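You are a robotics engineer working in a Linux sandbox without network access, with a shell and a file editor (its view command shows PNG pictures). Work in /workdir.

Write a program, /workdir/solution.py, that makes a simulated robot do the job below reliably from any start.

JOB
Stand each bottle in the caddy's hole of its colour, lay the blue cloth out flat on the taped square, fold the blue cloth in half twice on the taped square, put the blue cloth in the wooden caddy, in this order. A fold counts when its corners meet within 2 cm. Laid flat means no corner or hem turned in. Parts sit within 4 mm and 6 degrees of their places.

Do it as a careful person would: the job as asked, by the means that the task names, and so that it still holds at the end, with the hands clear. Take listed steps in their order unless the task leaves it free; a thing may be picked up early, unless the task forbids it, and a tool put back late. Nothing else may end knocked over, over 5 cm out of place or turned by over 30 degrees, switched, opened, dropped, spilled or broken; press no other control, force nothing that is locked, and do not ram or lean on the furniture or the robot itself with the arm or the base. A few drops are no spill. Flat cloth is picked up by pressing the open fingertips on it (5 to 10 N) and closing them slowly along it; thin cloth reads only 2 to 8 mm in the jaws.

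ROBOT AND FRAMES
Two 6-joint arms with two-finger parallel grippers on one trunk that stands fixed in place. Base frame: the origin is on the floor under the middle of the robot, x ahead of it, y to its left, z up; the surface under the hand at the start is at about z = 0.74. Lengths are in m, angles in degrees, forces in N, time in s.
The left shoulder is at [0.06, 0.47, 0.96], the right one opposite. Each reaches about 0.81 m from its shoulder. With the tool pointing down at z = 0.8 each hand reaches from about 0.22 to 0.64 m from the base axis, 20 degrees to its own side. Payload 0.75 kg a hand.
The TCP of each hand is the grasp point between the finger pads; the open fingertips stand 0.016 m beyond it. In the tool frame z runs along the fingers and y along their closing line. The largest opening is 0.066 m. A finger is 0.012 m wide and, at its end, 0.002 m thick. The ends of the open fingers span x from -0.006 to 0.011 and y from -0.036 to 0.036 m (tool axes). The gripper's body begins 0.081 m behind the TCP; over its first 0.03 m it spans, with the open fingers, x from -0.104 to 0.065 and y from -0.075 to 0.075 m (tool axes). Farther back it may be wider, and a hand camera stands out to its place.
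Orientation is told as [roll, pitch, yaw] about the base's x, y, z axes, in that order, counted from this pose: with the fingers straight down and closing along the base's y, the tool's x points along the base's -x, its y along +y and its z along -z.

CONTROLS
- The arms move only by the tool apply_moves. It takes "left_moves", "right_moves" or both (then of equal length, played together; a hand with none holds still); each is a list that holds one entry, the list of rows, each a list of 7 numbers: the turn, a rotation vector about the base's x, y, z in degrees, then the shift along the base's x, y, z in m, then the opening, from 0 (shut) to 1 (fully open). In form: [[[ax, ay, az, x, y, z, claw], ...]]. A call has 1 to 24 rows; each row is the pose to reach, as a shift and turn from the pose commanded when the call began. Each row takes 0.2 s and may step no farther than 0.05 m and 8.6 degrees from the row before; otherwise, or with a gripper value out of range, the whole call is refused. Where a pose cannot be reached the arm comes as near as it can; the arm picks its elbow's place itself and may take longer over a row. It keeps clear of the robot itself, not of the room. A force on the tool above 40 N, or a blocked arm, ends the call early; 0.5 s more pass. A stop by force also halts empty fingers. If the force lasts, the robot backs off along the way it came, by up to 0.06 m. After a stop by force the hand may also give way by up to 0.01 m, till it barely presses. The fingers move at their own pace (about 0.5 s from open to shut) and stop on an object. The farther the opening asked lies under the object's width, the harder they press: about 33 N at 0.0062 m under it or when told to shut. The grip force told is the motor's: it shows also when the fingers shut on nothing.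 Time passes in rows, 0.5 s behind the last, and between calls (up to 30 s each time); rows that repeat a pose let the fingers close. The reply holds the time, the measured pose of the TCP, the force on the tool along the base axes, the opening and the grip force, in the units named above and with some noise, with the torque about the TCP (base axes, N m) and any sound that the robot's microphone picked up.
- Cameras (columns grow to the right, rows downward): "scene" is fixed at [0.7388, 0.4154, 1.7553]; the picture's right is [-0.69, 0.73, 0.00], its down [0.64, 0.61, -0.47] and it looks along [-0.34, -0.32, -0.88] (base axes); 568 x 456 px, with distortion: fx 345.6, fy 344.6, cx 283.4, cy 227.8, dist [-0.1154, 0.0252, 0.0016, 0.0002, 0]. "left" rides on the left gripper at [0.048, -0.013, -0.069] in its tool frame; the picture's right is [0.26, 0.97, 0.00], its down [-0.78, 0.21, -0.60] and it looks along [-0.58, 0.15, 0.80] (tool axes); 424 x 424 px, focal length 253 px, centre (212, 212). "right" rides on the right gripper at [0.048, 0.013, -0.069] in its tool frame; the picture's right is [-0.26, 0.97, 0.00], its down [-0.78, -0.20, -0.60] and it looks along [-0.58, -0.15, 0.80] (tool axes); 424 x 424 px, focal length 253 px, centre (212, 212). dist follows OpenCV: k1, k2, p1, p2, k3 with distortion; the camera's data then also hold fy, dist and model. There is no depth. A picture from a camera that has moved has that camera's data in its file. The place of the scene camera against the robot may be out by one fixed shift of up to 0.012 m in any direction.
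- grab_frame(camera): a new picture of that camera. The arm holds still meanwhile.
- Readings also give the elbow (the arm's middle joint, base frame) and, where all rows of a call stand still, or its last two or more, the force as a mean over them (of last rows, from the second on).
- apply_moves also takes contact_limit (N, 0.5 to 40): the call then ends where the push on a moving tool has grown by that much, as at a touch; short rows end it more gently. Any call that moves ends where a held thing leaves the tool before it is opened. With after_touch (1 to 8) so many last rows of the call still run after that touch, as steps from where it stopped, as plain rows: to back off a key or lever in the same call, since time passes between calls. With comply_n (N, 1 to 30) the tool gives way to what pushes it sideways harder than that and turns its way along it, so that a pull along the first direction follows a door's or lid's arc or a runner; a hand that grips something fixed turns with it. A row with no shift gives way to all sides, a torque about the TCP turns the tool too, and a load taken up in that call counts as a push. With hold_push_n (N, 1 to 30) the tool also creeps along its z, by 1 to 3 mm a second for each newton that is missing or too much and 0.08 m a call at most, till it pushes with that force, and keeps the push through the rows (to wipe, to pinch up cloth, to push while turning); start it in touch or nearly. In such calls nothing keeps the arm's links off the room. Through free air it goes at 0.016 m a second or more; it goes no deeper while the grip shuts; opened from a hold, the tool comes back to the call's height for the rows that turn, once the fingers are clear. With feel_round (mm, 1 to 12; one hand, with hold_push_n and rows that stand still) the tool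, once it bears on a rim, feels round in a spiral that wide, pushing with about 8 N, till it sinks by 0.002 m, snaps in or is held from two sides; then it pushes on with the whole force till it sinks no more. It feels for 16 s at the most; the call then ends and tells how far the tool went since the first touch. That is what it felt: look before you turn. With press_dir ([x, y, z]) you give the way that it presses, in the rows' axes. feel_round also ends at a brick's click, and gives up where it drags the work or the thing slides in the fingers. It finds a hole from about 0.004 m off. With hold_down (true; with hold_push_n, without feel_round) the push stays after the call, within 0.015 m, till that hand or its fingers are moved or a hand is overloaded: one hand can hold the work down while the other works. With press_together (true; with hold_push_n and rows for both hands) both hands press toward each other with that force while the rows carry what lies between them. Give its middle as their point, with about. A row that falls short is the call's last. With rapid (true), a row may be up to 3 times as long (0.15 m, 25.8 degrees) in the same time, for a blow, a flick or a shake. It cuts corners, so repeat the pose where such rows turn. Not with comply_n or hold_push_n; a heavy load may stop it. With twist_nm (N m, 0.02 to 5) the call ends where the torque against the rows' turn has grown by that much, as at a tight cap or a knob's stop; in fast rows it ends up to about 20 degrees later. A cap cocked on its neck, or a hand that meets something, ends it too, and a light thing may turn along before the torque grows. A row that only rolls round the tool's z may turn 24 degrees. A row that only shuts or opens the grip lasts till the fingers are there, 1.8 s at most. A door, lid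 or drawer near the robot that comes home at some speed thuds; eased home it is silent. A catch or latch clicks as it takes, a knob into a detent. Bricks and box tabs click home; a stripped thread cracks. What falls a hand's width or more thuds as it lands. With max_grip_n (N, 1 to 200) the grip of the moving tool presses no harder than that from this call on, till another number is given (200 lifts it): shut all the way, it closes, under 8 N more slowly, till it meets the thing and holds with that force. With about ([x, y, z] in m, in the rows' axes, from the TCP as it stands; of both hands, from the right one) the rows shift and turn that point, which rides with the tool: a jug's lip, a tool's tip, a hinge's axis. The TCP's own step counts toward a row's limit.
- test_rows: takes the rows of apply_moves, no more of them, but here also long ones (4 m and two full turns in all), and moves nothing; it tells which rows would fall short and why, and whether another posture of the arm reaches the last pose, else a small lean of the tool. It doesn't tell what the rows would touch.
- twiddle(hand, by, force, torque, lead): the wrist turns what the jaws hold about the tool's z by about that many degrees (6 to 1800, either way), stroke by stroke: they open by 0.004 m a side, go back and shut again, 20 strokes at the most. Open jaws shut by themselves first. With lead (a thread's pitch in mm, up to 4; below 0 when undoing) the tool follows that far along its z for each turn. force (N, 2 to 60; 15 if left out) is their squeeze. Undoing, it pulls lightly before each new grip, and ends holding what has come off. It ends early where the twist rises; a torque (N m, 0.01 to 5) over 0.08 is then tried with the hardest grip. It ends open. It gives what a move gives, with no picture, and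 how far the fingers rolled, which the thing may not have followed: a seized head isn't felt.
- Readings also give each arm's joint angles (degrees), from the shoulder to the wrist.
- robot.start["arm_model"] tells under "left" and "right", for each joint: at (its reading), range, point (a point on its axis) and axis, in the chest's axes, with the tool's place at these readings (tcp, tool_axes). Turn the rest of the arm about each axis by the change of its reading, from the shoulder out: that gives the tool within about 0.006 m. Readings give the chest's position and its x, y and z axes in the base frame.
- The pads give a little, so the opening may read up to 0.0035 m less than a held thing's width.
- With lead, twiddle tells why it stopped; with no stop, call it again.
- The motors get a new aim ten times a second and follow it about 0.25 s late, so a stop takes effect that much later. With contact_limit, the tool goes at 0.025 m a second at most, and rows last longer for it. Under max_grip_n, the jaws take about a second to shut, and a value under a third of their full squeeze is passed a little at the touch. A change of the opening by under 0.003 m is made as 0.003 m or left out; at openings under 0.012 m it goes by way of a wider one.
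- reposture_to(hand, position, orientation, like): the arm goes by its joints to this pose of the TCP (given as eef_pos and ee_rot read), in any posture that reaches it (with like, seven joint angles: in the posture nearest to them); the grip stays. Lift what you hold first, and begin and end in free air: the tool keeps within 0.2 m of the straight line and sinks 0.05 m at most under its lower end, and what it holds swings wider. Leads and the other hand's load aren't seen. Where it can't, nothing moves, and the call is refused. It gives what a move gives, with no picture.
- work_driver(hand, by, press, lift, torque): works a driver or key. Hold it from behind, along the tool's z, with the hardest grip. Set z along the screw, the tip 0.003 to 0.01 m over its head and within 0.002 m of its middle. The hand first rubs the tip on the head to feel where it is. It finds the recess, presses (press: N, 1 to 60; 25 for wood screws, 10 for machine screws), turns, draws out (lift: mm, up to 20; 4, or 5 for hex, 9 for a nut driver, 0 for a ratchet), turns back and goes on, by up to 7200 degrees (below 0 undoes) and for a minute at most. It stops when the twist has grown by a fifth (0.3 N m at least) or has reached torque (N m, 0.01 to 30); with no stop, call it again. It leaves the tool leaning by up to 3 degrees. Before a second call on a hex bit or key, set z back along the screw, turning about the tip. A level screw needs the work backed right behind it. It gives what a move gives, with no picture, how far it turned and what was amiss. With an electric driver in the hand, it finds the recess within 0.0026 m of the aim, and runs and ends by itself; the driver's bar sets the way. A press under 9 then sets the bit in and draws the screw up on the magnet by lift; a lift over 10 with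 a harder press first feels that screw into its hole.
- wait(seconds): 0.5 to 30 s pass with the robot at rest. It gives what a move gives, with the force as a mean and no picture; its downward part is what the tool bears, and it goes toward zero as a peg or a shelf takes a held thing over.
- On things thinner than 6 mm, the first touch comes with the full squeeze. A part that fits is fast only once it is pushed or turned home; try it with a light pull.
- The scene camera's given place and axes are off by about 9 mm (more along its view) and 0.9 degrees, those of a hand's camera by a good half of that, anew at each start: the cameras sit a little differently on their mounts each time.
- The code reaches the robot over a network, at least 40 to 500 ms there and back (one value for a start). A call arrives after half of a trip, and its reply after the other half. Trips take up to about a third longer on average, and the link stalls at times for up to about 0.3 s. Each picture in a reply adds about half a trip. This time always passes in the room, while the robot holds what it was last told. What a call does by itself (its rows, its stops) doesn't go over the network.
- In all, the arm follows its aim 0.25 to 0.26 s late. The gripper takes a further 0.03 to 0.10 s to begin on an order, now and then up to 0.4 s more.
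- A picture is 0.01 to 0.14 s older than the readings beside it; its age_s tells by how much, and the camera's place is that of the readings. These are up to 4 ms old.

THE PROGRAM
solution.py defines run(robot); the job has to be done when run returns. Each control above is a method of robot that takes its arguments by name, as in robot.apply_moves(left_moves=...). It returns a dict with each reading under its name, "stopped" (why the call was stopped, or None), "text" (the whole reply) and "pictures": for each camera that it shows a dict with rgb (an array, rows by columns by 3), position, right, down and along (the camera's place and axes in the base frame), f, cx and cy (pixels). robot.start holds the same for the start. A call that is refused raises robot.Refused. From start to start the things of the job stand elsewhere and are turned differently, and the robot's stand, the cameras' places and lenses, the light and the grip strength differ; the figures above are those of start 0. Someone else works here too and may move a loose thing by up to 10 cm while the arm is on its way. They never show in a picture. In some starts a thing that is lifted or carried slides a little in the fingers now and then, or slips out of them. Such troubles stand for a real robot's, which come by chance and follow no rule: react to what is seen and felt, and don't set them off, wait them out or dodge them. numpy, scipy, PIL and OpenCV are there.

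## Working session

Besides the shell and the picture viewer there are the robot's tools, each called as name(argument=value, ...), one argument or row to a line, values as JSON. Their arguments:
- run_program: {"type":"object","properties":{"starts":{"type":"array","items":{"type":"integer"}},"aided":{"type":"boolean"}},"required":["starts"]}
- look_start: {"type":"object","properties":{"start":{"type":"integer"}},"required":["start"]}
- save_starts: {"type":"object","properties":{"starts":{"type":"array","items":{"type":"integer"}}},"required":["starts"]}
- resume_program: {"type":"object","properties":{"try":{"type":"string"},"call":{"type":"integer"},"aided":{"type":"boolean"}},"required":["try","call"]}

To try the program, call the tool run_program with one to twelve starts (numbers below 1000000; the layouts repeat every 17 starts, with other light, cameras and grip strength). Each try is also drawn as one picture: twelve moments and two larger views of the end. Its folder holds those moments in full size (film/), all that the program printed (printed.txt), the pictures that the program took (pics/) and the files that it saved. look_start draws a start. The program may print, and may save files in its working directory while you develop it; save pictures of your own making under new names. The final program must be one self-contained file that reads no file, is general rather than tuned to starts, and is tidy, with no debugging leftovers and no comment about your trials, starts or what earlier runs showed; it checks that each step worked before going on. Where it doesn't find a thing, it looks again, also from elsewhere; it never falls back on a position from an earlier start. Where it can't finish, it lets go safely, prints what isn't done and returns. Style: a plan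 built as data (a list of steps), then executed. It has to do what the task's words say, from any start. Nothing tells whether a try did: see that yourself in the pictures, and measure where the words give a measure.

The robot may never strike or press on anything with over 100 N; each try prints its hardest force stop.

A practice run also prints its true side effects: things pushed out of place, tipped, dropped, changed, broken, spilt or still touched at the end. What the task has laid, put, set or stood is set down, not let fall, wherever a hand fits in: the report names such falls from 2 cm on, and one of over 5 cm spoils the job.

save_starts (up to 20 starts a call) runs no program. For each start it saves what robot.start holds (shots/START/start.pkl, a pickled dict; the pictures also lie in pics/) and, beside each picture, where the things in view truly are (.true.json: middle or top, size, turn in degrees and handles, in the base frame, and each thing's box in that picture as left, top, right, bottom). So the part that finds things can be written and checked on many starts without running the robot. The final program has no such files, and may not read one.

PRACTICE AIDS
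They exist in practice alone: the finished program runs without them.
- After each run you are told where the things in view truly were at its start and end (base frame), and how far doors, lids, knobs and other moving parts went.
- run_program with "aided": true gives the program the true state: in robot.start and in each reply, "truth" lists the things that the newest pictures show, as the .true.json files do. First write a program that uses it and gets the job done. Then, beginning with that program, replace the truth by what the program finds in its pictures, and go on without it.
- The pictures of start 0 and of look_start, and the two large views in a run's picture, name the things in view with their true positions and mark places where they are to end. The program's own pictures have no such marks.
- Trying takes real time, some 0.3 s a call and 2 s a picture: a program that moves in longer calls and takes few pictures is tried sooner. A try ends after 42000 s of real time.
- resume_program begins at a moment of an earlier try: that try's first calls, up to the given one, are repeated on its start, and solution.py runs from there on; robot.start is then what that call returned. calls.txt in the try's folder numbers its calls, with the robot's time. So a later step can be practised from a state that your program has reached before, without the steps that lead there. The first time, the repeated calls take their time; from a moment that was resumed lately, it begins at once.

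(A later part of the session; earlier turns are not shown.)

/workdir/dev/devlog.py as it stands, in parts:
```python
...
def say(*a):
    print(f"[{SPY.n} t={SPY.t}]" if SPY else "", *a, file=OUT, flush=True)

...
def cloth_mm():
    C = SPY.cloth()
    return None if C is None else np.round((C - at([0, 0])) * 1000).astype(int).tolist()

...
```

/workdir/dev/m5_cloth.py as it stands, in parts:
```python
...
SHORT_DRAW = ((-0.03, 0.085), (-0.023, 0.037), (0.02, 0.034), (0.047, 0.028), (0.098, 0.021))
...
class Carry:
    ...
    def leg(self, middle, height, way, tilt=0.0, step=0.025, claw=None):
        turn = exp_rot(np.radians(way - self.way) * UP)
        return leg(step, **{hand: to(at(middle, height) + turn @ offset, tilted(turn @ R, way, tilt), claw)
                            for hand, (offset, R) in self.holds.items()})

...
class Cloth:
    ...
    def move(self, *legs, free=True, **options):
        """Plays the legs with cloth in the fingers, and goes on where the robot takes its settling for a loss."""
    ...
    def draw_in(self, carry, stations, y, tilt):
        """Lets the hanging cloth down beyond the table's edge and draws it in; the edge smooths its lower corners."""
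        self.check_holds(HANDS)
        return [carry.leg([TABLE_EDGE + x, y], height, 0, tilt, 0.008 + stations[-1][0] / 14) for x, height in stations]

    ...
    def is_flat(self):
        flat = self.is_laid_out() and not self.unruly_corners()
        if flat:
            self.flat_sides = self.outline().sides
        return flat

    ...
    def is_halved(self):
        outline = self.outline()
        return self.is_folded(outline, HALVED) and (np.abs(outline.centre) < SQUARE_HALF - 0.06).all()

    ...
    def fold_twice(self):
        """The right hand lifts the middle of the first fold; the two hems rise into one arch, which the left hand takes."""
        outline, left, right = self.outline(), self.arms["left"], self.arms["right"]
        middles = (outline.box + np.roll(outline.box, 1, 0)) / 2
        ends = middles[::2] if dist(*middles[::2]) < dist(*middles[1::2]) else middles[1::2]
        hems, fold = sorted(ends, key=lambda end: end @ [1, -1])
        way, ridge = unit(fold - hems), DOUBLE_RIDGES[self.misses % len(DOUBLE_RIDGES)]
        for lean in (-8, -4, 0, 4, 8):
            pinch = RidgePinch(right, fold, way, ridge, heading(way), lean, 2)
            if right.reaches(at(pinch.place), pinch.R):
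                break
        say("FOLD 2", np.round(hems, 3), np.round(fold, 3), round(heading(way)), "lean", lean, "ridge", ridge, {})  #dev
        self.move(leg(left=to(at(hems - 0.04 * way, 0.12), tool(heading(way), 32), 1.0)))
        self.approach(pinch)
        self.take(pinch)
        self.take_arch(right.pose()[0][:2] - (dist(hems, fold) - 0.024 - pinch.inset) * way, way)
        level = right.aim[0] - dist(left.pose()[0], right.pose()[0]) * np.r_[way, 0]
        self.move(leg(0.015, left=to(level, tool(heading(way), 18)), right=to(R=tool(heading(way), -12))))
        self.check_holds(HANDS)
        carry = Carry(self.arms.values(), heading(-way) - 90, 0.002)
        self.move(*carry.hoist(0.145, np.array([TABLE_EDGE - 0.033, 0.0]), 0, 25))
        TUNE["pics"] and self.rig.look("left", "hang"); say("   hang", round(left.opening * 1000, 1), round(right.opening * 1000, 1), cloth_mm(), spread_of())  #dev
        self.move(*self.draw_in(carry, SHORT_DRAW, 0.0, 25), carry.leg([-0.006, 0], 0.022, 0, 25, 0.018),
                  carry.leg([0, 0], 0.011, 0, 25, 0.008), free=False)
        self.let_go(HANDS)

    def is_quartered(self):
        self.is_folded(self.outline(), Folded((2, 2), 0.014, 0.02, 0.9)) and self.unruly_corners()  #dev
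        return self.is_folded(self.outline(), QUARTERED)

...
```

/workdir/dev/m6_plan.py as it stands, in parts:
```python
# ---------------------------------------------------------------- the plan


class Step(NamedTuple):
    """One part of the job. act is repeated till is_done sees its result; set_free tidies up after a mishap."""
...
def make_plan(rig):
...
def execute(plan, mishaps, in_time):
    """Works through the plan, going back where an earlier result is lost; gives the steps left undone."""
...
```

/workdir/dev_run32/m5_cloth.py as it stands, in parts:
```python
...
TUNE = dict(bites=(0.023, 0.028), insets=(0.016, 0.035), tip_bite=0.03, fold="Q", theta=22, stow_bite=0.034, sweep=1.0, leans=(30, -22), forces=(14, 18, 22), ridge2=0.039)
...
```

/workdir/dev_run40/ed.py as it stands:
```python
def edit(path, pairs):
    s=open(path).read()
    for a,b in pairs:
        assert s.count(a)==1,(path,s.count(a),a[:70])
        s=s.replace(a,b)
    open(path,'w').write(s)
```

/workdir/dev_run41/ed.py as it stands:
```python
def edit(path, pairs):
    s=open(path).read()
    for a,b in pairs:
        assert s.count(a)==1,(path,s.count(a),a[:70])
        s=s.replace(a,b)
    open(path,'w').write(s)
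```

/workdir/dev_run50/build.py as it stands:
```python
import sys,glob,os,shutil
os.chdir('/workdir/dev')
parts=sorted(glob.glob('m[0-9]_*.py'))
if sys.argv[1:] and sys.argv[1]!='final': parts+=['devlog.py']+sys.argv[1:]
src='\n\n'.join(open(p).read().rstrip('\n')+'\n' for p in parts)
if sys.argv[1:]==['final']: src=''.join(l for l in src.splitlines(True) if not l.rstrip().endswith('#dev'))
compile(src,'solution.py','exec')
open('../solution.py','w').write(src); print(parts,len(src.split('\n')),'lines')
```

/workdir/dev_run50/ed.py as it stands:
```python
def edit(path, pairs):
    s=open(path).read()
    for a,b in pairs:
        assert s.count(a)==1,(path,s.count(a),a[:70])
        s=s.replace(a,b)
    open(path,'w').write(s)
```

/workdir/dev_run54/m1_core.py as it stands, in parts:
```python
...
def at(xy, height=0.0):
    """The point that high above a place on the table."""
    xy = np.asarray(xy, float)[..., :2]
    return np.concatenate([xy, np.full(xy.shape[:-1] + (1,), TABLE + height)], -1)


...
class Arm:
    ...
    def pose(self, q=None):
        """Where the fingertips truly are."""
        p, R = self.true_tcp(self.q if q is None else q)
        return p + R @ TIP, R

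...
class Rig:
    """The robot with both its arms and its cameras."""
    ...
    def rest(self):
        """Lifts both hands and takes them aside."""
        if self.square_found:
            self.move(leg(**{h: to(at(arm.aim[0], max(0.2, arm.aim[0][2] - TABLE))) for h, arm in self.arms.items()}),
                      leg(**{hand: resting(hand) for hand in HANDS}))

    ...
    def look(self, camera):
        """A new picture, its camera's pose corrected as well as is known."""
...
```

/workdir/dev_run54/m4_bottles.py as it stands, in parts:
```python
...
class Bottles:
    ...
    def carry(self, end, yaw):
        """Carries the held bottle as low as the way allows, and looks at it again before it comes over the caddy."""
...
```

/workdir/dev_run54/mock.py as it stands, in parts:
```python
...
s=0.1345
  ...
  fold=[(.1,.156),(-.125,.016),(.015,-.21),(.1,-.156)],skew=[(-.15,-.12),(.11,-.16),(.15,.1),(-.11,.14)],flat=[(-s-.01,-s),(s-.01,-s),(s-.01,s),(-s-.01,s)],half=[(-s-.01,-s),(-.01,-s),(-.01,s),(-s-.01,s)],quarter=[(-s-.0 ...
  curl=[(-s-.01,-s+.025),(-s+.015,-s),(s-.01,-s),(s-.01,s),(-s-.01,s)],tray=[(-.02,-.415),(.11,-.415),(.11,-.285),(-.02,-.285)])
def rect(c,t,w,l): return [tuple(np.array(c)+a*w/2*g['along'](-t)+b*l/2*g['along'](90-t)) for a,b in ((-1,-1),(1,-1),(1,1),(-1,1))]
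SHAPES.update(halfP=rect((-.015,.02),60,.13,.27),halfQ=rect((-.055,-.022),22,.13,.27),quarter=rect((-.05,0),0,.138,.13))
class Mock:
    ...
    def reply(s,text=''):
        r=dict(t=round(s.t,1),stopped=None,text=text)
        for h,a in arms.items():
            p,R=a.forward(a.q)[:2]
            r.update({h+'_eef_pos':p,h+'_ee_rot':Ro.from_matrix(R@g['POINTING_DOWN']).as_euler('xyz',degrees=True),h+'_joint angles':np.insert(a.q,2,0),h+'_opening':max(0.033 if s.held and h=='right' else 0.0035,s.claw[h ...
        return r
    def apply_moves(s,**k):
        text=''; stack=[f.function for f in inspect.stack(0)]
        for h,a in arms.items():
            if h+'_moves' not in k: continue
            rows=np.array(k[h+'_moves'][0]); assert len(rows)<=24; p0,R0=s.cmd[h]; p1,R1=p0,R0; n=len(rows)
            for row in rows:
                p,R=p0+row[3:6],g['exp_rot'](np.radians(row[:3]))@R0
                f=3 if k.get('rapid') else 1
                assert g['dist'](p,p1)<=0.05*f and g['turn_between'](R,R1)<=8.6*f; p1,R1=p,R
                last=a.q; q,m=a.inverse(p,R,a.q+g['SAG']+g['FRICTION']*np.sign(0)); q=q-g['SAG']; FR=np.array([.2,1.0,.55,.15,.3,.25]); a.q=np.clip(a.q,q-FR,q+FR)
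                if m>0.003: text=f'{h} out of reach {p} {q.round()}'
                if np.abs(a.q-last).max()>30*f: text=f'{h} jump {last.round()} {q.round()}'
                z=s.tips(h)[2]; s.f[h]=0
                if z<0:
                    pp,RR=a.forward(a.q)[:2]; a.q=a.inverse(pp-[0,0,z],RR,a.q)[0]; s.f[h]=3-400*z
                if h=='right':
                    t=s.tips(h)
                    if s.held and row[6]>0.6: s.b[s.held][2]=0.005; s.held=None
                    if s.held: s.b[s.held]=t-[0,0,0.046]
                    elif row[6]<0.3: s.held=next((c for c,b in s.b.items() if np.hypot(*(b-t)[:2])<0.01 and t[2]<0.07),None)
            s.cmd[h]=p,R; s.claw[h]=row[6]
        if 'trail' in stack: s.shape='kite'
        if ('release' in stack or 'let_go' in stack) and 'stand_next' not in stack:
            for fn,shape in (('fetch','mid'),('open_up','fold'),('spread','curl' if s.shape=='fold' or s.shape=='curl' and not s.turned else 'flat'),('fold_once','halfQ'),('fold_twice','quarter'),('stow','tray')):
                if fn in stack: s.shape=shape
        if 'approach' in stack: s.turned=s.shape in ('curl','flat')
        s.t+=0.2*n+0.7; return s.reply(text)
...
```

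```bash
cd /workdir/dev; cat > _e.py <<'EOF'
from ed import edit
edit('m5_cloth.py',[
('''        self.move(*self.draw_in(carry, SHORT_DRAW, 0.0, 25), carry.leg([-0.006''','''        SHORT_DRAW = globals()["SHORT_DRAW"]  #dev
        if TUNE["pics"] and self.chance.random() < 0.5:  #dev
            self.move(*self.draw_in(carry, SHORT_DRAW, 0.0, 25)[:2], free=False); self.rig.look("left", "dip"); SHORT_DRAW = SHORT_DRAW[2:]  #dev
            say("   dip", cloth_mm(), np.round((left.pose()[0] - at([0, 0])) * 1000), left.force, right.force)  #dev
        self.move(*self.draw_in(carry, SHORT_DRAW, 0.0, 25), carry.leg([-0.006'''),
])
edit('m6_plan.py',[("the plan\n\n\nclass","the plan\n\nclass")])
edit('mock.py',[("halfQ=rect((-.055,-.022),22,.13,.27),quarter=rect((-.05,0),0,.138,.13))","halfQ=rect((-.055,-.022),22,.1345,.269),quarter=rect((-.05,0),0,.138,.135),halfB=rect((-.055,-.022),22,.1445,.269))"),
("('fold_once','halfQ')","('fold_once','halfQ' if getattr(s,'again',0) else 'halfB')"),
("        if 'approach' in stack:","        if s.shape=='halfB' and 'spread' in stack: s.again=1; s.shape='flat' if 'hang_taut' in stack else s.shape\n        if 'approach' in stack:"),
("tray=[(-.02,-.415),(.11,-.415),(.11,-.285),(-.02,-.285)]","tray=[(-.022,-.417),(.112,-.417),(.112,-.283),(-.022,-.283)]")])
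EOF
python3 _e.py; rm _e.py
cat > e19.py <<'EOF'
@harness
def run(robot):
    t0 = time.time()
    TUNE.update(pics=True, path=['CURVED', 'STRAIGHT'], draw=[0.0, 0.02])
    rig, mishaps = Rig(robot), (Trouble, robot.Refused)
    plan = make_plan(rig)
    cloth = plan[2].is_done.__self__
    left = lambda: 7600 - (time.time() - t0)
    # near the end only finish a fold that is under way
    going = lambda: left() > 300 or (left() > -700 and cloth.seen.found and (cloth.is_flat() or cloth.is_halved() or cloth.is_quartered()))
    if execute(plan[:2], mishaps, lambda: left() > 0):
        return
    while left() > 1500:
        if execute(plan[2:6], mishaps, going):
            break
        say("AGAIN")
        if os.environ.get("V"):
            break
    rig.rest()
EOF
python3 build.py e19.py; V=1 timeout 500 python3 mock.py | grep -v "settle\|press\|stretch" | cut -c1-150 | tail -70
```

```text
['m1_core.py', 'm2_see_bottles.py', 'm3_see_cloth.py', 'm4_bottles.py', 'm5_cloth.py', 'm6_plan.py', 'devlog.py', 'e19.py'] 2416 lines
[1379 t=2221.1]    hold right op 3.5 grip 10 corners at [361, 231, 46, 122]
[1383 t=2232.9]    set [[100, 156, 0], [-125, 16, 0], [15, -210, 0], [100, -156, 0]] [265, 376, 312, 266, 283, 101] tilt [[-16.0, -29.0], [-14.0, 24.0
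[1387 t=2237.9] SURVEY open 0.31 [[100, 156, 0], [-125, 16, 0], [15, -210, 0], [100, -156, 0]] area 0.67 [[262, 264], 32, [3, 138, 1, 3]]
[1387 t=2237.9]   hem 0.9 [-0.124  0.016] [ 0.014 -0.208] (0.3, [24, 16])
[1387 t=2237.9]   hem 1.2 [0.099 0.153] [-0.124  0.016] (0.3, [16, 24])
[1387 t=2237.9] SPREAD 35 bite 0.028 sense -1 force 7.0 [array([-0.105, -0.014]), array([-0.004, -0.178])]
[1389 t=2241.6]    edge shift left [-0.]
[1390 t=2241.6]    edge shift right [-0.]
[1397 t=2251.9]    shut left lean 24 op 3.5 grip 10 off [-8.1 14.2  0.2] slid [0. 0.] F 10.700469611289451 10.700469621896211
[1397 t=2251.9]    shut right lean 16 op 3.5 grip 10 off [-11.3  -7.5   0.3] slid [-2.8 -1.7] F 9.07319733450824 9.724889982355231
[1399 t=2253.2]    hold left op 3.5 grip 10 corners at [261, 30, 249, 265]
[1400 t=2253.2]    hold right op 3.5 grip 10 corners at [362, 231, 46, 122]
[1404 t=2265.0]    set [[100, 156, 0], [-125, 16, 0], [15, -210, 0], [100, -156, 0]] [265, 376, 312, 266, 283, 101] tilt [[-16.0, -29.0], [-14.0, 24.0
[1408 t=2270.0] SURVEY open 0.31 [[100, 156, 0], [-125, 16, 0], [15, -210, 0], [100, -156, 0]] area 0.67 [[262, 264], 32, [3, 138, 1, 3]]
[1408 t=2270.0]   hem 0.9 [-0.124  0.016] [ 0.014 -0.208] (0.3, [24, 16])
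[1408 t=2270.0]   hem 1.2 [0.099 0.153] [-0.124  0.016] (0.3, [16, 24])
[1408 t=2270.0] SPREAD 35 bite 0.028 sense -1 force 7.0 [array([-0.105, -0.014]), array([-0.004, -0.178])]
[1410 t=2273.7]    edge shift left [-0.]
[1411 t=2273.7]    edge shift right [-0.]
[1418 t=2284.0]    shut left lean 24 op 3.5 grip 10 off [-8.1 14.2  0.2] slid [0. 0.] F 10.700521683671457 10.70052169420512
[1418 t=2284.0]    shut right lean 16 op 3.5 grip 10 off [-11.3  -7.5   0.3] slid [-2.8 -1.7] F 9.073254126813188 9.724944975674196
[1420 t=2285.3]    hold left op 3.5 grip 10 corners at [261, 30, 249, 265]
[1421 t=2285.3]    hold right op 3.5 grip 10 corners at [362, 231, 46, 122]
[1425 t=2297.1]    set [[100, 156, 0], [-125, 16, 0], [15, -210, 0], [100, -156, 0]] [265, 376, 312, 266, 283, 101] tilt [[-16.0, -29.0], [-14.0, 24.0
[1429 t=2302.1] SURVEY open 0.31 [[100, 156, 0], [-125, 16, 0], [15, -210, 0], [100, -156, 0]] area 0.67 [[262, 264], 32, [3, 138, 1, 3]]
[1429 t=2302.1] OPEN UP left [-0.124  0.016] 0.6
[1432 t=2310.5]    vertex shift left [-1.3  0.3]
[1438 t=2319.1]    shut left lean 0 op 3.5 grip 10 off [-4.4  8.   0.1] slid [-2.9  5.3] F 8.284066056008063 9.786908650703749
[1440 t=2320.4]    hold left op 3.5 grip 10 corners at [262, 27, 280, 295]
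[1444 t=2333.5]    hold left op 3.5 grip 10 corners at [22, 270, 343, 309]
[1444 t=2333.5] TRAIL 0.341 (array([-0.125, -0.081]), 0.343, 85, 1.2)
[1446 t=2339.0]    vertex shift right [-0.   1.2]
[1453 t=2348.9]    shut right lean 0 op 3.5 grip 10 off [-6.1 -9.4  0.3] slid [-3.3 -5.1] F 8.544562961251343 9.750038186314011
[1455 t=2350.2]    hold right op 3.5 grip 10 corners at [357, 100, 27, 94]
[1459 t=2362.4]    set [[110, 170, 0], [-100, 0, 0], [-125, -80, 0], [-40, -100, 0]] [270, 343, 309, 84, 117, 87] tilt [[0.0, -0.0], [0.0, 0.0]]
[1463 t=2368.6] SURVEY open 0.31 [[100, 156, 0], [-125, 16, 0], [15, -210, 0], [100, -156, 0]] area 0.67 [[262, 264], 32, [2, 138, 1, 3]]
[1463 t=2368.6]   hem 1.1 [-0.124  0.015] [ 0.013 -0.208] (0.3, [24, 16])
[1463 t=2368.6]   hem 1.2 [0.099 0.154] [-0.124  0.015] (0.3, [16, 24])
[1463 t=2368.6] SPREAD 35 bite 0.028 sense -1 force 7.0 [array([0.069, 0.136]), array([-0.094,  0.034])]
[1465 t=2372.3]    edge shift left [0.001]
[1466 t=2372.3]    edge shift right [0.001]
[1472 t=2381.3]    shut left lean 16 op 3.5 grip 10 off [-9.8  6.7  0.1] slid [-1.1  0.7] F 9.79328693042729 10.184147987881273
[1472 t=2381.3]    shut right lean 24 op 3.5 grip 10 off [ -5.7 -12.5   0.4] slid [-0.6 -1.4] F 10.374304717046343 10.824749235163253
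[1474 t=2382.6]    hold left op 3.5 grip 10 corners at [49, 224, 354, 301]
[1475 t=2382.6]    hold right op 3.5 grip 10 corners at [244, 35, 255, 265]
[1480 t=2395.9]    set [[100, 156, 0], [-125, 16, 0], [15, -210, 0], [100, -156, 0]] [265, 376, 312, 266, 283, 101] tilt [[-14.0, -24.0], [-16.0, 29.0
[1484 t=2400.9] SURVEY open 0.31 [[100, 156, 0], [-125, 16, 0], [15, -210, 0], [100, -156, 0]] area 0.67 [[262, 264], 32, [1, 138, 2, 3]]
[1484 t=2400.9]   hem 0.7 [-0.124  0.015] [ 0.014 -0.207] (0.3, [24, 16])
[1484 t=2400.9]   hem 1.1 [0.099 0.153] [-0.124  0.015] (0.3, [16, 24])
[1484 t=2400.9] SPREAD 35 bite 0.028 sense -1 force 7.0 [array([0.069, 0.135]), array([-0.094,  0.034])]
[1486 t=2404.6]    edge shift left [0.001]
[1487 t=2404.6]    edge shift right [0.001]
[1493 t=2413.6]    shut left lean 16 op 3.5 grip 10 off [-9.8  6.7  0.1] slid [-1.1  0.7] F 9.792422204883897 10.184086424222302
[1493 t=2413.6]    shut right lean 24 op 3.5 grip 10 off [ -5.8 -12.5   0.4] slid [-0.6 -1.4] F 10.375480835284298 10.82435386342577
[1495 t=2414.9]    hold left op 3.5 grip 10 corners at [50, 223, 354, 300]
[1496 t=2414.9]    hold right op 3.5 grip 10 corners at [244, 35, 255, 265]
[1501 t=2428.2]    set [[100, 156, 0], [-125, 16, 0], [15, -210, 0], [100, -156, 0]] [265, 376, 312, 266, 283, 101] tilt [[-14.0, -24.0], [-16.0, 29.0
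[1505 t=2433.2] SURVEY open 0.31 [[100, 156, 0], [-125, 16, 0], [15, -210, 0], [100, -156, 0]] area 0.67 [[261, 265], 32, [2, 138, 1, 3]]
[1505 t=2433.2]   hem 1.1 [-0.124  0.015] [ 0.013 -0.208] (0.3, [24, 16])
[1505 t=2433.2]   hem 1.1 [0.099 0.153] [-0.124  0.015] (0.3, [16, 24])
[1505 t=2433.2] SPREAD 35 bite 0.028 sense -1 force 7.0 [array([0.069, 0.135]), array([-0.095,  0.033])]
[1507 t=2436.9]    edge shift left [0.001]
[1508 t=2436.9]    edge shift right [0.001]
[1514 t=2445.9]    shut left lean 16 op 3.5 grip 10 off [-9.8  6.7  0.2] slid [-1.1  0.7] F 9.803734731338373 10.188535502666316
[1514 t=2445.9]    shut right lean 24 op 3.5 grip 10 off [ -5.7 -12.5   0.4] slid [-0.6 -1.4] F 10.375252226562523 10.822994064233235
[1516 t=2447.2]    hold left op 3.5 grip 10 corners at [50, 223, 354, 300]
[1517 t=2447.2]    hold right op 3.5 grip 10 corners at [244, 35, 255, 265]
[1522 t=2460.5]    set [[100, 156, 0], [-125, 16, 0], [15, -210, 0], [100, -156, 0]] [265, 376, 312, 266, 283, 101] tilt [[-14.0, -24.0], [-16.0, 29.0
[1526 t=2465.5] SURVEY open 0.31 [[100, 156, 0], [-125, 16, 0], [15, -210, 0], [100, -156, 0]] area 0.67 [[261, 265], 32, [2, 138, 1, 3]]
[1527 t=2468.6] real seconds 128
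```

```bash
cd /workdir/dev; cat > _e.py <<'EOF'
from ed import edit
edit('mock.py',[("if ('release' in stack or 'let_go' in stack) and","if ('spread' in stack and not {'take','approach','hang_taut'}&set(stack) and s.claw['left']>0.3 or 'let_go' in stack) and"),
("        if s.shape=='halfB' and 'spread' in stack: s.again=1; s.shape='flat' if 'hang_taut' in stack else s.shape\n","        if s.shape=='halfB' and 'spread' in stack: s.again=1\n"),
("max(0.033 if s.held and h=='right' else 0.0035,","max(0.033 if s.held and h=='right' else 0.0032,")])
EOF
python3 _e.py; rm _e.py; V=1 timeout 200 python3 mock.py | grep -v "settle\|press\|stretch\|hold\|shut\|shift" | cut -c1-170 | head -70
```

```text
[12 t=10.9] calibrated [(1, False), (2, False)] [-0.4322 -0.0002  0.    ]
[13 t=13.8] DONE find the taped square
[17 t=18.0]   rated [(0.9, 'teal', [-0.153, -0.46]), (0.86, 'black', [-0.156, -0.34]), (0.85, 'white', [-0.059, -0.534]), (0.83, 'violet', [-0.147, -0.231])]
[17 t=18.0] BOTTLES caddy [-0.067  -0.3501] 0.0 btvw true [-0.0675 -0.35    0.756 ] stood {} loose {'teal': ([0.5, 0.0], 0.0, 0), 'black': ([0.0, 0.1], 0.0, 0), 'white': 
[19 t=20.3] close white 29 [2.3 0.3] 0.52 true ([2.4, 0.2], 0.0, 0)
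[25 t=31.3]   ring 0.51 miss [ 1.5 -0.   4.5]
[27 t=33.2]   ring 0.5 miss [-0.4  0.8  0.2]
[28 t=35.1] entered right p [-0.0669 -0.266   0.8094] miss mm [0.  0.1 0. ] deg 0.0 F [0 0 0] op 0.033
[30 t=36.8] bottom right p [-0.0668 -0.266   0.7904] miss mm [ 0.1  0.  -0. ] deg 0.0 F [0 0 0] op 0.033
[36 t=44.5]   in hole white 0.81 [0.   0.55 0.6  0.82]
[36 t=44.5]   rated [(0.9, 'teal', [-0.153, -0.46]), (0.86, 'black', [-0.156, -0.34]), (0.84, 'violet', [-0.147, -0.23])]
[36 t=44.5] BOTTLES caddy [-0.0673 -0.3501] 0.0 btvw true [-0.0675 -0.35    0.756 ] stood {'white': ([-8.3, 267.4], 0.0, 0)} loose {'teal': ([0.5, 0.4], 0.0, 0), 'black':
[38 t=47.4] close violet 87 [0.1 0.6] 0.76 true ([0.2, 0.3], 0.0, 0)
[46 t=58.5]   ring 0.56 miss [1.4 0.5 4.8]
[48 t=60.4]   ring 0.55 miss [0.  0.2 0.3]
[49 t=62.3] entered right p [-0.0672 -0.3219  0.8087] miss mm [ 0.1 -0.   0. ] deg 0.0 F [0 0 0] op 0.033
[51 t=64.0] bottom right p [-0.0672 -0.3219  0.7897] miss mm [ 0.1 -0.1 -0. ] deg 0.1 F [0 0 0] op 0.033
[57 t=71.7]   in hole white 0.77 [0.   0.55 0.6  0.81]
[57 t=71.7]   in hole violet 0.84 [1.65 0.   2.17 1.  ]
[57 t=71.7]   rated [(0.9, 'teal', [-0.154, -0.46]), (0.86, 'black', [-0.156, -0.34])]
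[57 t=71.7] BOTTLES caddy [-0.0676 -0.3502] 0.2 btvw true [-0.0675 -0.35    0.756 ] stood {'white': ([-8.9, 267.4], 0.0, 0), 'violet': ([79.3, -92.3], 0.0, 0)} loose {'te
[59 t=73.8] close teal 43 [ 1.8 -0.1] 0.71 true ([1.9, 0.3], 0.0, 0)
[65 t=83.2]   ring 0.56 miss [1.6 0.1 4.6]
[67 t=85.1]   ring 0.56 miss [0.2 0.8 0.3]
[68 t=87.0] entered right p [-0.0671 -0.3777  0.8085] miss mm [0.  0.1 0. ] deg 0.0 F [0 0 0] op 0.033
[70 t=88.7] bottom right p [-0.067  -0.3777  0.7895] miss mm [ 0.1  0.1 -0. ] deg 0.1 F [0 0 0] op 0.033
[76 t=96.4]   in hole white 0.78 [0.   0.55 0.6  0.81]
[76 t=96.4]   in hole violet 0.83 [1.66 0.   2.17 1.  ]
[76 t=96.4]   in hole teal 0.86 [2.69 2.29 0.   2.  ]
[76 t=96.4]   rated [(0.86, 'black', [-0.156, -0.34])]
[76 t=96.4] BOTTLES caddy [-0.0677 -0.3505] 0.5 btvw true [-0.0675 -0.35    0.756 ] stood {'teal': ([86.5, 81.7], 0.0, 0), 'white': ([-9.4, 267.1], 0.0, 0), 'violet': ([7
[78 t=98.9] close black 71 [0.9 1.3] 0.69 true ([0.9, 1.1], 0.0, 0)
[86 t=110.0]   ring 0.5 miss [ 1.8 -0.1  5. ]
[88 t=111.9]   ring 0.52 miss [ 0.4  0.1 -0.3]
[89 t=113.8] entered right p [-0.0669 -0.4331  0.809 ] miss mm [0.1 0.  0. ] deg 0.0 F [0 0 0] op 0.033
[91 t=115.5] bottom right p [-0.0669 -0.4331  0.79  ] miss mm [ 0.1  0.  -0. ] deg 0.1 F [0 0 0] op 0.033
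[97 t=123.0]   in hole white 0.78 [0.   0.55 0.6  0.81]
[97 t=123.0]   in hole violet 0.83 [1.66 0.   2.17 1.  ]
[97 t=123.0]   in hole teal 0.86 [2.68 2.29 0.   2.  ]
[97 t=123.0]   in hole black 0.85 [1.54 0.55 0.6  0.  ]
[97 t=123.0]   rated []
[97 t=123.0] BOTTLES caddy [-0.0678 -0.3503] 0.5 btvw true [-0.0675 -0.35    0.756 ] stood {'teal': ([86.4, 81.9], 0.0, 0), 'white': ([-9.5, 267.3], 0.0, 0), 'violet': ([
[97 t=123.0] DONE stand each bottle in its hole
[100 t=126.1] SURVEY open 0.31 [[120, 250, 0], [220, 240, 0], [250, 360, 0], [130, 380, 0]] area 0.12 [[116, 85], -4, [8, 16, 1, 8]]
[105 t=132.1] FETCH left [0.1943 0.3096]
[116 t=151.3]    set [[120, 250, 0], [220, 240, 0], [250, 360, 0], [130, 380, 0]] [100, 170, 130, 124, 166, 122] tilt [[2.0, -2.0]]
[120 t=156.5] SURVEY open 0.31 [[-60, -50, 0], [50, -70, 0], [90, 60, 0], [-30, 80, 0]] area 0.22 [[122, 137], -12, [2, 13, 1, 9]]
[120 t=156.5] OPEN UP right [-0.06  -0.048] 0.3
[135 t=185.7] TRAIL 0.335 (array([-0.125, -0.078]), 0.252, 85, 1.2)
[157 t=219.9]    set [[110, 170, 0], [-100, 0, 0], [-125, -80, 0], [-40, -100, 0]] [270, 343, 309, 84, 117, 87] tilt [[0.0, -0.0], [0.0, 0.0]]
[161 t=226.1] SURVEY open 0.31 [[100, 156, 0], [-125, 16, 0], [15, -210, 0], [100, -156, 0]] area 0.67 [[261, 265], 32, [3, 137, 1, 2]]
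[161 t=226.1]   hem 0.7 [-0.124  0.015] [ 0.014 -0.208] (0.3, [24, 16])
[161 t=226.1]   hem 1.0 [0.099 0.153] [-0.124  0.015] (0.3, [16, 24])
[161 t=226.1] SPREAD 35 bite 0.028 sense -1 force 7.0 [array([-0.106, -0.014]), array([-0.005, -0.178])]
[178 t=253.0]    set [[100, 156, 0], [-125, 16, 0], [15, -210, 0], [100, -156, 0]] [265, 376, 312, 266, 283, 101] tilt [[-17.0, -29.0], [-14.0, 24.0]]
[182 t=258.0] SURVEY open 0.31 [[-145, -110, 0], [-120, -134, 0], [124, -134, 0], [124, 134, 0], [-145, 134, 0]] area 1.01 [[269, 268], 0, [19, 2, 4, 2]]
[186 t=264.8] CORNERS (18, 18, 16, 0) (1, 1, -2, 0) (2, 2, -2, 0) (1, 1, -1, 0)
[186 t=264.8] UNCURL 0 right lean 0 share 0.55
[194 t=279.8] SURVEY open 0.31 [[-145, -110, 0], [-120, -134, 0], [124, -134, 0], [124, 134, 0], [-145, 134, 0]] area 1.01 [[269, 268], 0, [20, 3, 3, 2]]
[198 t=286.6] CORNERS (18, 18, 16, 0) (1, 1, -2, 0) (1, 0, -3, 0) (1, 1, -1, 0)
[198 t=286.6] UNCURL 0 right lean 0 share 0.7
[206 t=301.6] SURVEY open 0.31 [[-145, -110, 0], [-120, -134, 0], [124, -134, 0], [124, 134, 0], [-145, 134, 0]] area 1.01 [[268, 268], 0, [19, 3, 2, 3]]
[210 t=308.4] CORNERS (17, 17, 16, 0) (1, 1, -2, 0) (1, 1, -2, 0) (2, 2, -1, 0)
[210 t=308.4]   hem 0.7 [ 0.123 -0.134] [0.123 0.132] (0.5, [24, 24])
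[210 t=308.4]   hem 0.8 [0.123 0.132] [-0.143  0.133] None
[210 t=308.4]   hem 2.2 [-0.12  -0.133] [ 0.123 -0.134] None
[210 t=308.4]   hem 2.6 [-0.143  0.133] [-0.144 -0.107] (0.5, [16, 32])
[210 t=308.4]   hem 4.8 [-0.143  0.133] [-0.12  -0.133] (0.3, [16, 24])
[210 t=308.4]   hem 5.0 [-0.144 -0.107] [ 0.123 -0.134] None
[210 t=308.4] SPREAD 35 bite 0.028 sense -1 force 7.0 [array([-0.144,  0.098]), array([-0.144, -0.072])]Traceback (most recent call last):
  File "solution.py", line 2355, in run
    body(spy)
    ~~~~^^^^^
  File "solution.py", line 2410, in run
    if execute(plan[2:6], mishaps, going):
       ~~~~~~~^^^^^^^^^^^^^^^^^^^^^^^^^^^
  File "solution.py", line 2226, in execute
    if step.is_done():
       ~~~~~~~~~~~~^^
  File "solution.py", line 2189, in is_stowed
    return self.is_folded(outline, STOWED) and caddy.in_tray(outline.points, 0.012).all()
           ~~~~~~~~~~~~~~^^^^^^^^^^^^^^^^^
  File "solution.py", line 2079, in is_folded
    np.abs(excess).max() < 0.03 and say("   excess", state.parts, np.round(excess * 1000, 1), "fill", round(outline.area / outline.sides.prod(), 3), "gaps", np.round(outline.gaps * 1000, 1))  #dev
                                    ~~~^^^^^^^^^^^^^^^^^^^^^^^^^^^^^^^^^^^^^^^^^^^^^^^^^^^^^^^^^^^^^^^^^^^^^^^^^^^^^^^^^^^^^^^^^^^^^^^^^^^^^^^^^^^^^^^^^^^^^^^^^^^^^^^^^^^^^^^^^^^^^^^^^^^^^^^
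  File "solution.py", line 2272, in say
    print(f"[{SPY.n} t={SPY.t}]" if SPY else "", *a, file=OUT, flush=True)
    ~~~~~^^^^^^^^^^^^^^^^^^^^^^^^^^^^^^^^^^^^^^^^^^^^^^^^^^^^^^^^^^^^^^^^^
BrokenPipeError: [Errno 32] Broken pipe

During handling of the above exception, another exception occurred:

Traceback (most recent call last):
  File "solution.py", line 2357, in run
    say(traceback.format_exc()); print("EXCEPTION")
    ~~~^^^^^^^^^^^^^^^^^^^^^^^^
  File "solution.py", line 2272, in say
    print(f"[{SPY.n} t={SPY.t}]" if SPY else "", *a, file=OUT, flush=True)
    ~~~~~^^^^^^^^^^^^^^^^^^^^^^^^^^^^^^^^^^^^^^^^^^^^^^^^^^^^^^^^^^^^^^^^^
BrokenPipeError: [Errno 32] Broken pipe

During handling of the above exception, another exception occurred:

Traceback (most recent call last):
  File "/workdir/dev/mock.py", line 81, in <module>
    g['run'](Mock())
    ~~~~~~~~^^^^^^^^
  File "solution.py", line 2359, in run
    say("real seconds", round(time.time() - t)); spy.save()
    ~~~^^^^^^^^^^^^^^^^^^^^^^^^^^^^^^^^^^^^^^^^
  File "solution.py", line 2272, in say
    print(f"[{SPY.n} t={SPY.t}]" if SPY else "", *a, file=OUT, flush=True)
    ~~~~~^^^^^^^^^^^^^^^^^^^^^^^^^^^^^^^^^^^^^^^^^^^^^^^^^^^^^^^^^^^^^^^^^
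BrokenPipeError: [Errno 32] Broken pipe
Exception ignored on flushing sys.stdout:
BrokenPipeError: [Errno 32] Broken pipe
```

```bash
cd /workdir/dev; V=1 timeout 200 python3 mock.py > /tmp/mock.out; grep -v "settle\|press\|stretch\|hold\|shut\|shift" /tmp/mock.out | cut -c1-170 | tail -n +71 | tail -50
```

```text
[1859 t=3052.1]   hem 1.8 [0.099 0.155] [-0.124  0.015] (0.3, [16, 24])
[1859 t=3052.1] SPREAD 35 bite 0.028 sense -1 force 7.0 [array([-0.105, -0.014]), array([-0.004, -0.179])]
[1875 t=3077.7]    set [[100, 156, 0], [-125, 16, 0], [15, -210, 0], [100, -156, 0]] [265, 376, 312, 266, 283, 101] tilt [[-16.0, -29.0], [-14.0, 24.0]]
[1879 t=3082.7] SURVEY open 0.31 [[-145, -110, 0], [-120, -134, 0], [124, -134, 0], [124, 134, 0], [-145, 134, 0]] area 1.01 [[269, 268], 0, [20, 2, 2, 3]]
[1883 t=3089.5] CORNERS (18, 18, 16, 0) (1, 1, -2, 0) (1, 1, -2, 0) (2, 2, -1, 0)
[1883 t=3089.5] UNCURL 0 right lean 0 share 0.55
[1891 t=3104.5] SURVEY open 0.31 [[-145, -110, 0], [-120, -134, 0], [124, -134, 0], [124, 134, 0], [-145, 134, 0]] area 1.01 [[269, 268], 0, [18, 2, 3, 2]]
[1895 t=3111.3] CORNERS (18, 18, 16, 0) (1, 1, -2, 0) (2, 2, -2, 0) (1, 1, -1, 0)
[1895 t=3111.3] UNCURL 0 right lean 0 share 0.7
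[1903 t=3126.3] SURVEY open 0.31 [[-145, -110, 0], [-120, -134, 0], [124, -134, 0], [124, 134, 0], [-145, 134, 0]] area 1.01 [[269, 268], 0, [18, 2, 4, 2]]
[1907 t=3133.1] CORNERS (17, 17, 16, 0) (1, 1, -2, 0) (2, 2, -2, 0) (1, 1, -2, 0)
[1907 t=3133.1]   hem 0.9 [0.123 0.133] [-0.145  0.133] None
[1907 t=3133.1]   hem 0.9 [ 0.124 -0.133] [0.123 0.133] (0.5, [24, 24])
[1907 t=3133.1]   hem 2.2 [-0.119 -0.133] [ 0.124 -0.133] None
[1907 t=3133.1]   hem 2.3 [-0.145  0.133] [-0.144 -0.109] (0.5, [16, 32])
[1907 t=3133.1]   hem 4.6 [-0.144 -0.109] [ 0.124 -0.133] None
[1907 t=3133.1]   hem 4.8 [-0.145  0.133] [-0.119 -0.133] (0.3, [16, 24])
[1907 t=3133.1] SPREAD 35 bite 0.028 sense -1 force 7.0 [array([-0.144,  0.098]), array([-0.144, -0.074])]
[1925 t=3159.9]    set [[-145, -110, 0], [-120, -134, 0], [124, -134, 0], [124, 134, 0], [-145, 134, 0]] [35, 270, 363, 244, 363, 269] tilt [[-14.0, -24.0], [-18.0, 35.0]
[1929 t=3164.9] SURVEY open 0.31 [[-145, -134, 0], [124, -134, 0], [124, 134, 0], [-145, 134, 0]] area 1.01 [[269, 267], 0, [3, 3, 2, 2]]
[1932 t=3168.6] CORNERS (1, 1, -2, 0) (2, 2, -2, 0) (1, 1, -2, 0) (1, 1, -2, 0)
[1932 t=3168.6] DONE lay the cloth flat on the square
[1932 t=3168.6] FOLD 1 Q
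[1947 t=3194.7]    set [[-145, -134, 0], [124, -134, 0], [124, 134, 0], [-145, 134, 0]] [269, 380, 269, 269, 380, 269] tilt [[-18.0, -16.0], [-16.0, 24.0]]
[1951 t=3199.9] SURVEY open 0.31 [[-168, -122, 0], [-168, -122, 0], [-67, 128, 0], [-67, 128, 0]] area 0.5 [[134, 268], -22, [4, 4, 4, 3]]
[1951 t=3199.9]    excess (2, 1) [-0.1  0.8] fill 0.979 gaps [4.5 4.4 4.1 3.2]
[1951 t=3199.9] DONE fold the cloth in half
[1951 t=3199.9]    excess (2, 1) [-0.1  0.8] fill 0.979 gaps [4.5 4.4 4.1 3.2]
[1951 t=3199.9] FOLD 2 [-0.117  0.003] [ 0.007 -0.047] -22 lean -8 ridge (0.009, 0.052) {}
[1962 t=3217.4]    draw 0.0
[1964 t=3220.5]    open [[-168, -122, 0], [-168, -122, 0], [-67, 128, 0], [-67, 128, 0]] [-0.8 -0.6  0.3] [0 0 0]
[1967 t=3223.7]    arch 3.2 10 3.2 [[-168, -122, 0], [-168, -122, 0], [-67, 128, 0], [-67, 128, 0]] [0, 269, 269, 269, 269, 0]
[1970 t=3230.1]    hang 3.2 3.2 [[-168, -122, 0], [-168, -122, 0], [-67, 128, 0], [-67, 128, 0]] [0, 269, 269, 269, 269, 0]
[1972 t=3237.1]    set [[-168, -122, 0], [-168, -122, 0], [-67, 128, 0], [-67, 128, 0]] [0, 269, 269, 269, 269, 0] tilt [[-24.0, -18.0], [-24.0, 13.0]]
[1977 t=3246.4] SURVEY open 0.31 [[-119, -68, 0], [19, -68, 0], [19, 68, 0], [-119, 68, 0]] area 0.26 [[138, 133], 0, [1, 2, 2, 2]]
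[1977 t=3246.4]    excess (2, 2) [-0.4  3.7] fill 0.982 gaps [1.4 2.3 2.1 2.2]
[1980 t=3249.9] CORNERS (1, 0, -2, 0) (1, 1, -2, 0) (1, 1, -2, 0) (2, 2, -1, 0)
[1980 t=3249.9]    excess (2, 2) [-0.4  3.7] fill 0.982 gaps [1.4 2.3 2.1 2.2]
[1980 t=3249.9] DONE fold the cloth in half again
[1980 t=3249.9]    excess (2, 2) [-0.4  3.7] fill 0.982 gaps [1.4 2.3 2.1 2.2]
[1980 t=3249.9]    excess (2, 2) [-0.4  3.7] fill 0.982 gaps [1.4 2.3 2.1 2.2]
[1980 t=3249.9] STOW
[1995 t=3272.8]    path STRAIGHT bite 0.034
[1997 t=3277.1]    hang [[-119, -68, 0], [19, -68, 0], [19, 68, 0], [-119, 68, 0]] [138, 193, 135, 135, 193, 138]
[1998 t=3281.4]    set [[-119, -68, 0], [19, -68, 0], [19, 68, 0], [-119, 68, 0]] [138, 193, 135, 135, 193, 138] tilt [[-21.0, 6.0]]
[2004 t=3294.2] END [[-22, -417, 0], [112, -417, 0], [112, -283, 0], [-22, -283, 0]] [134, 190, 134, 134, 190, 134] (array([0.129, 0.125]), array([0.002, 0.001, 0.002, 0.
[2004 t=3294.2]    excess (2, 2) [-8.1 -5.6] fill 0.995 gaps [1.6 1.  1.5 1.7]
[2004 t=3294.2] DONE put the cloth in the caddy
[2004 t=3294.2] AGAIN
[2005 t=3296.9] real seconds 139
```

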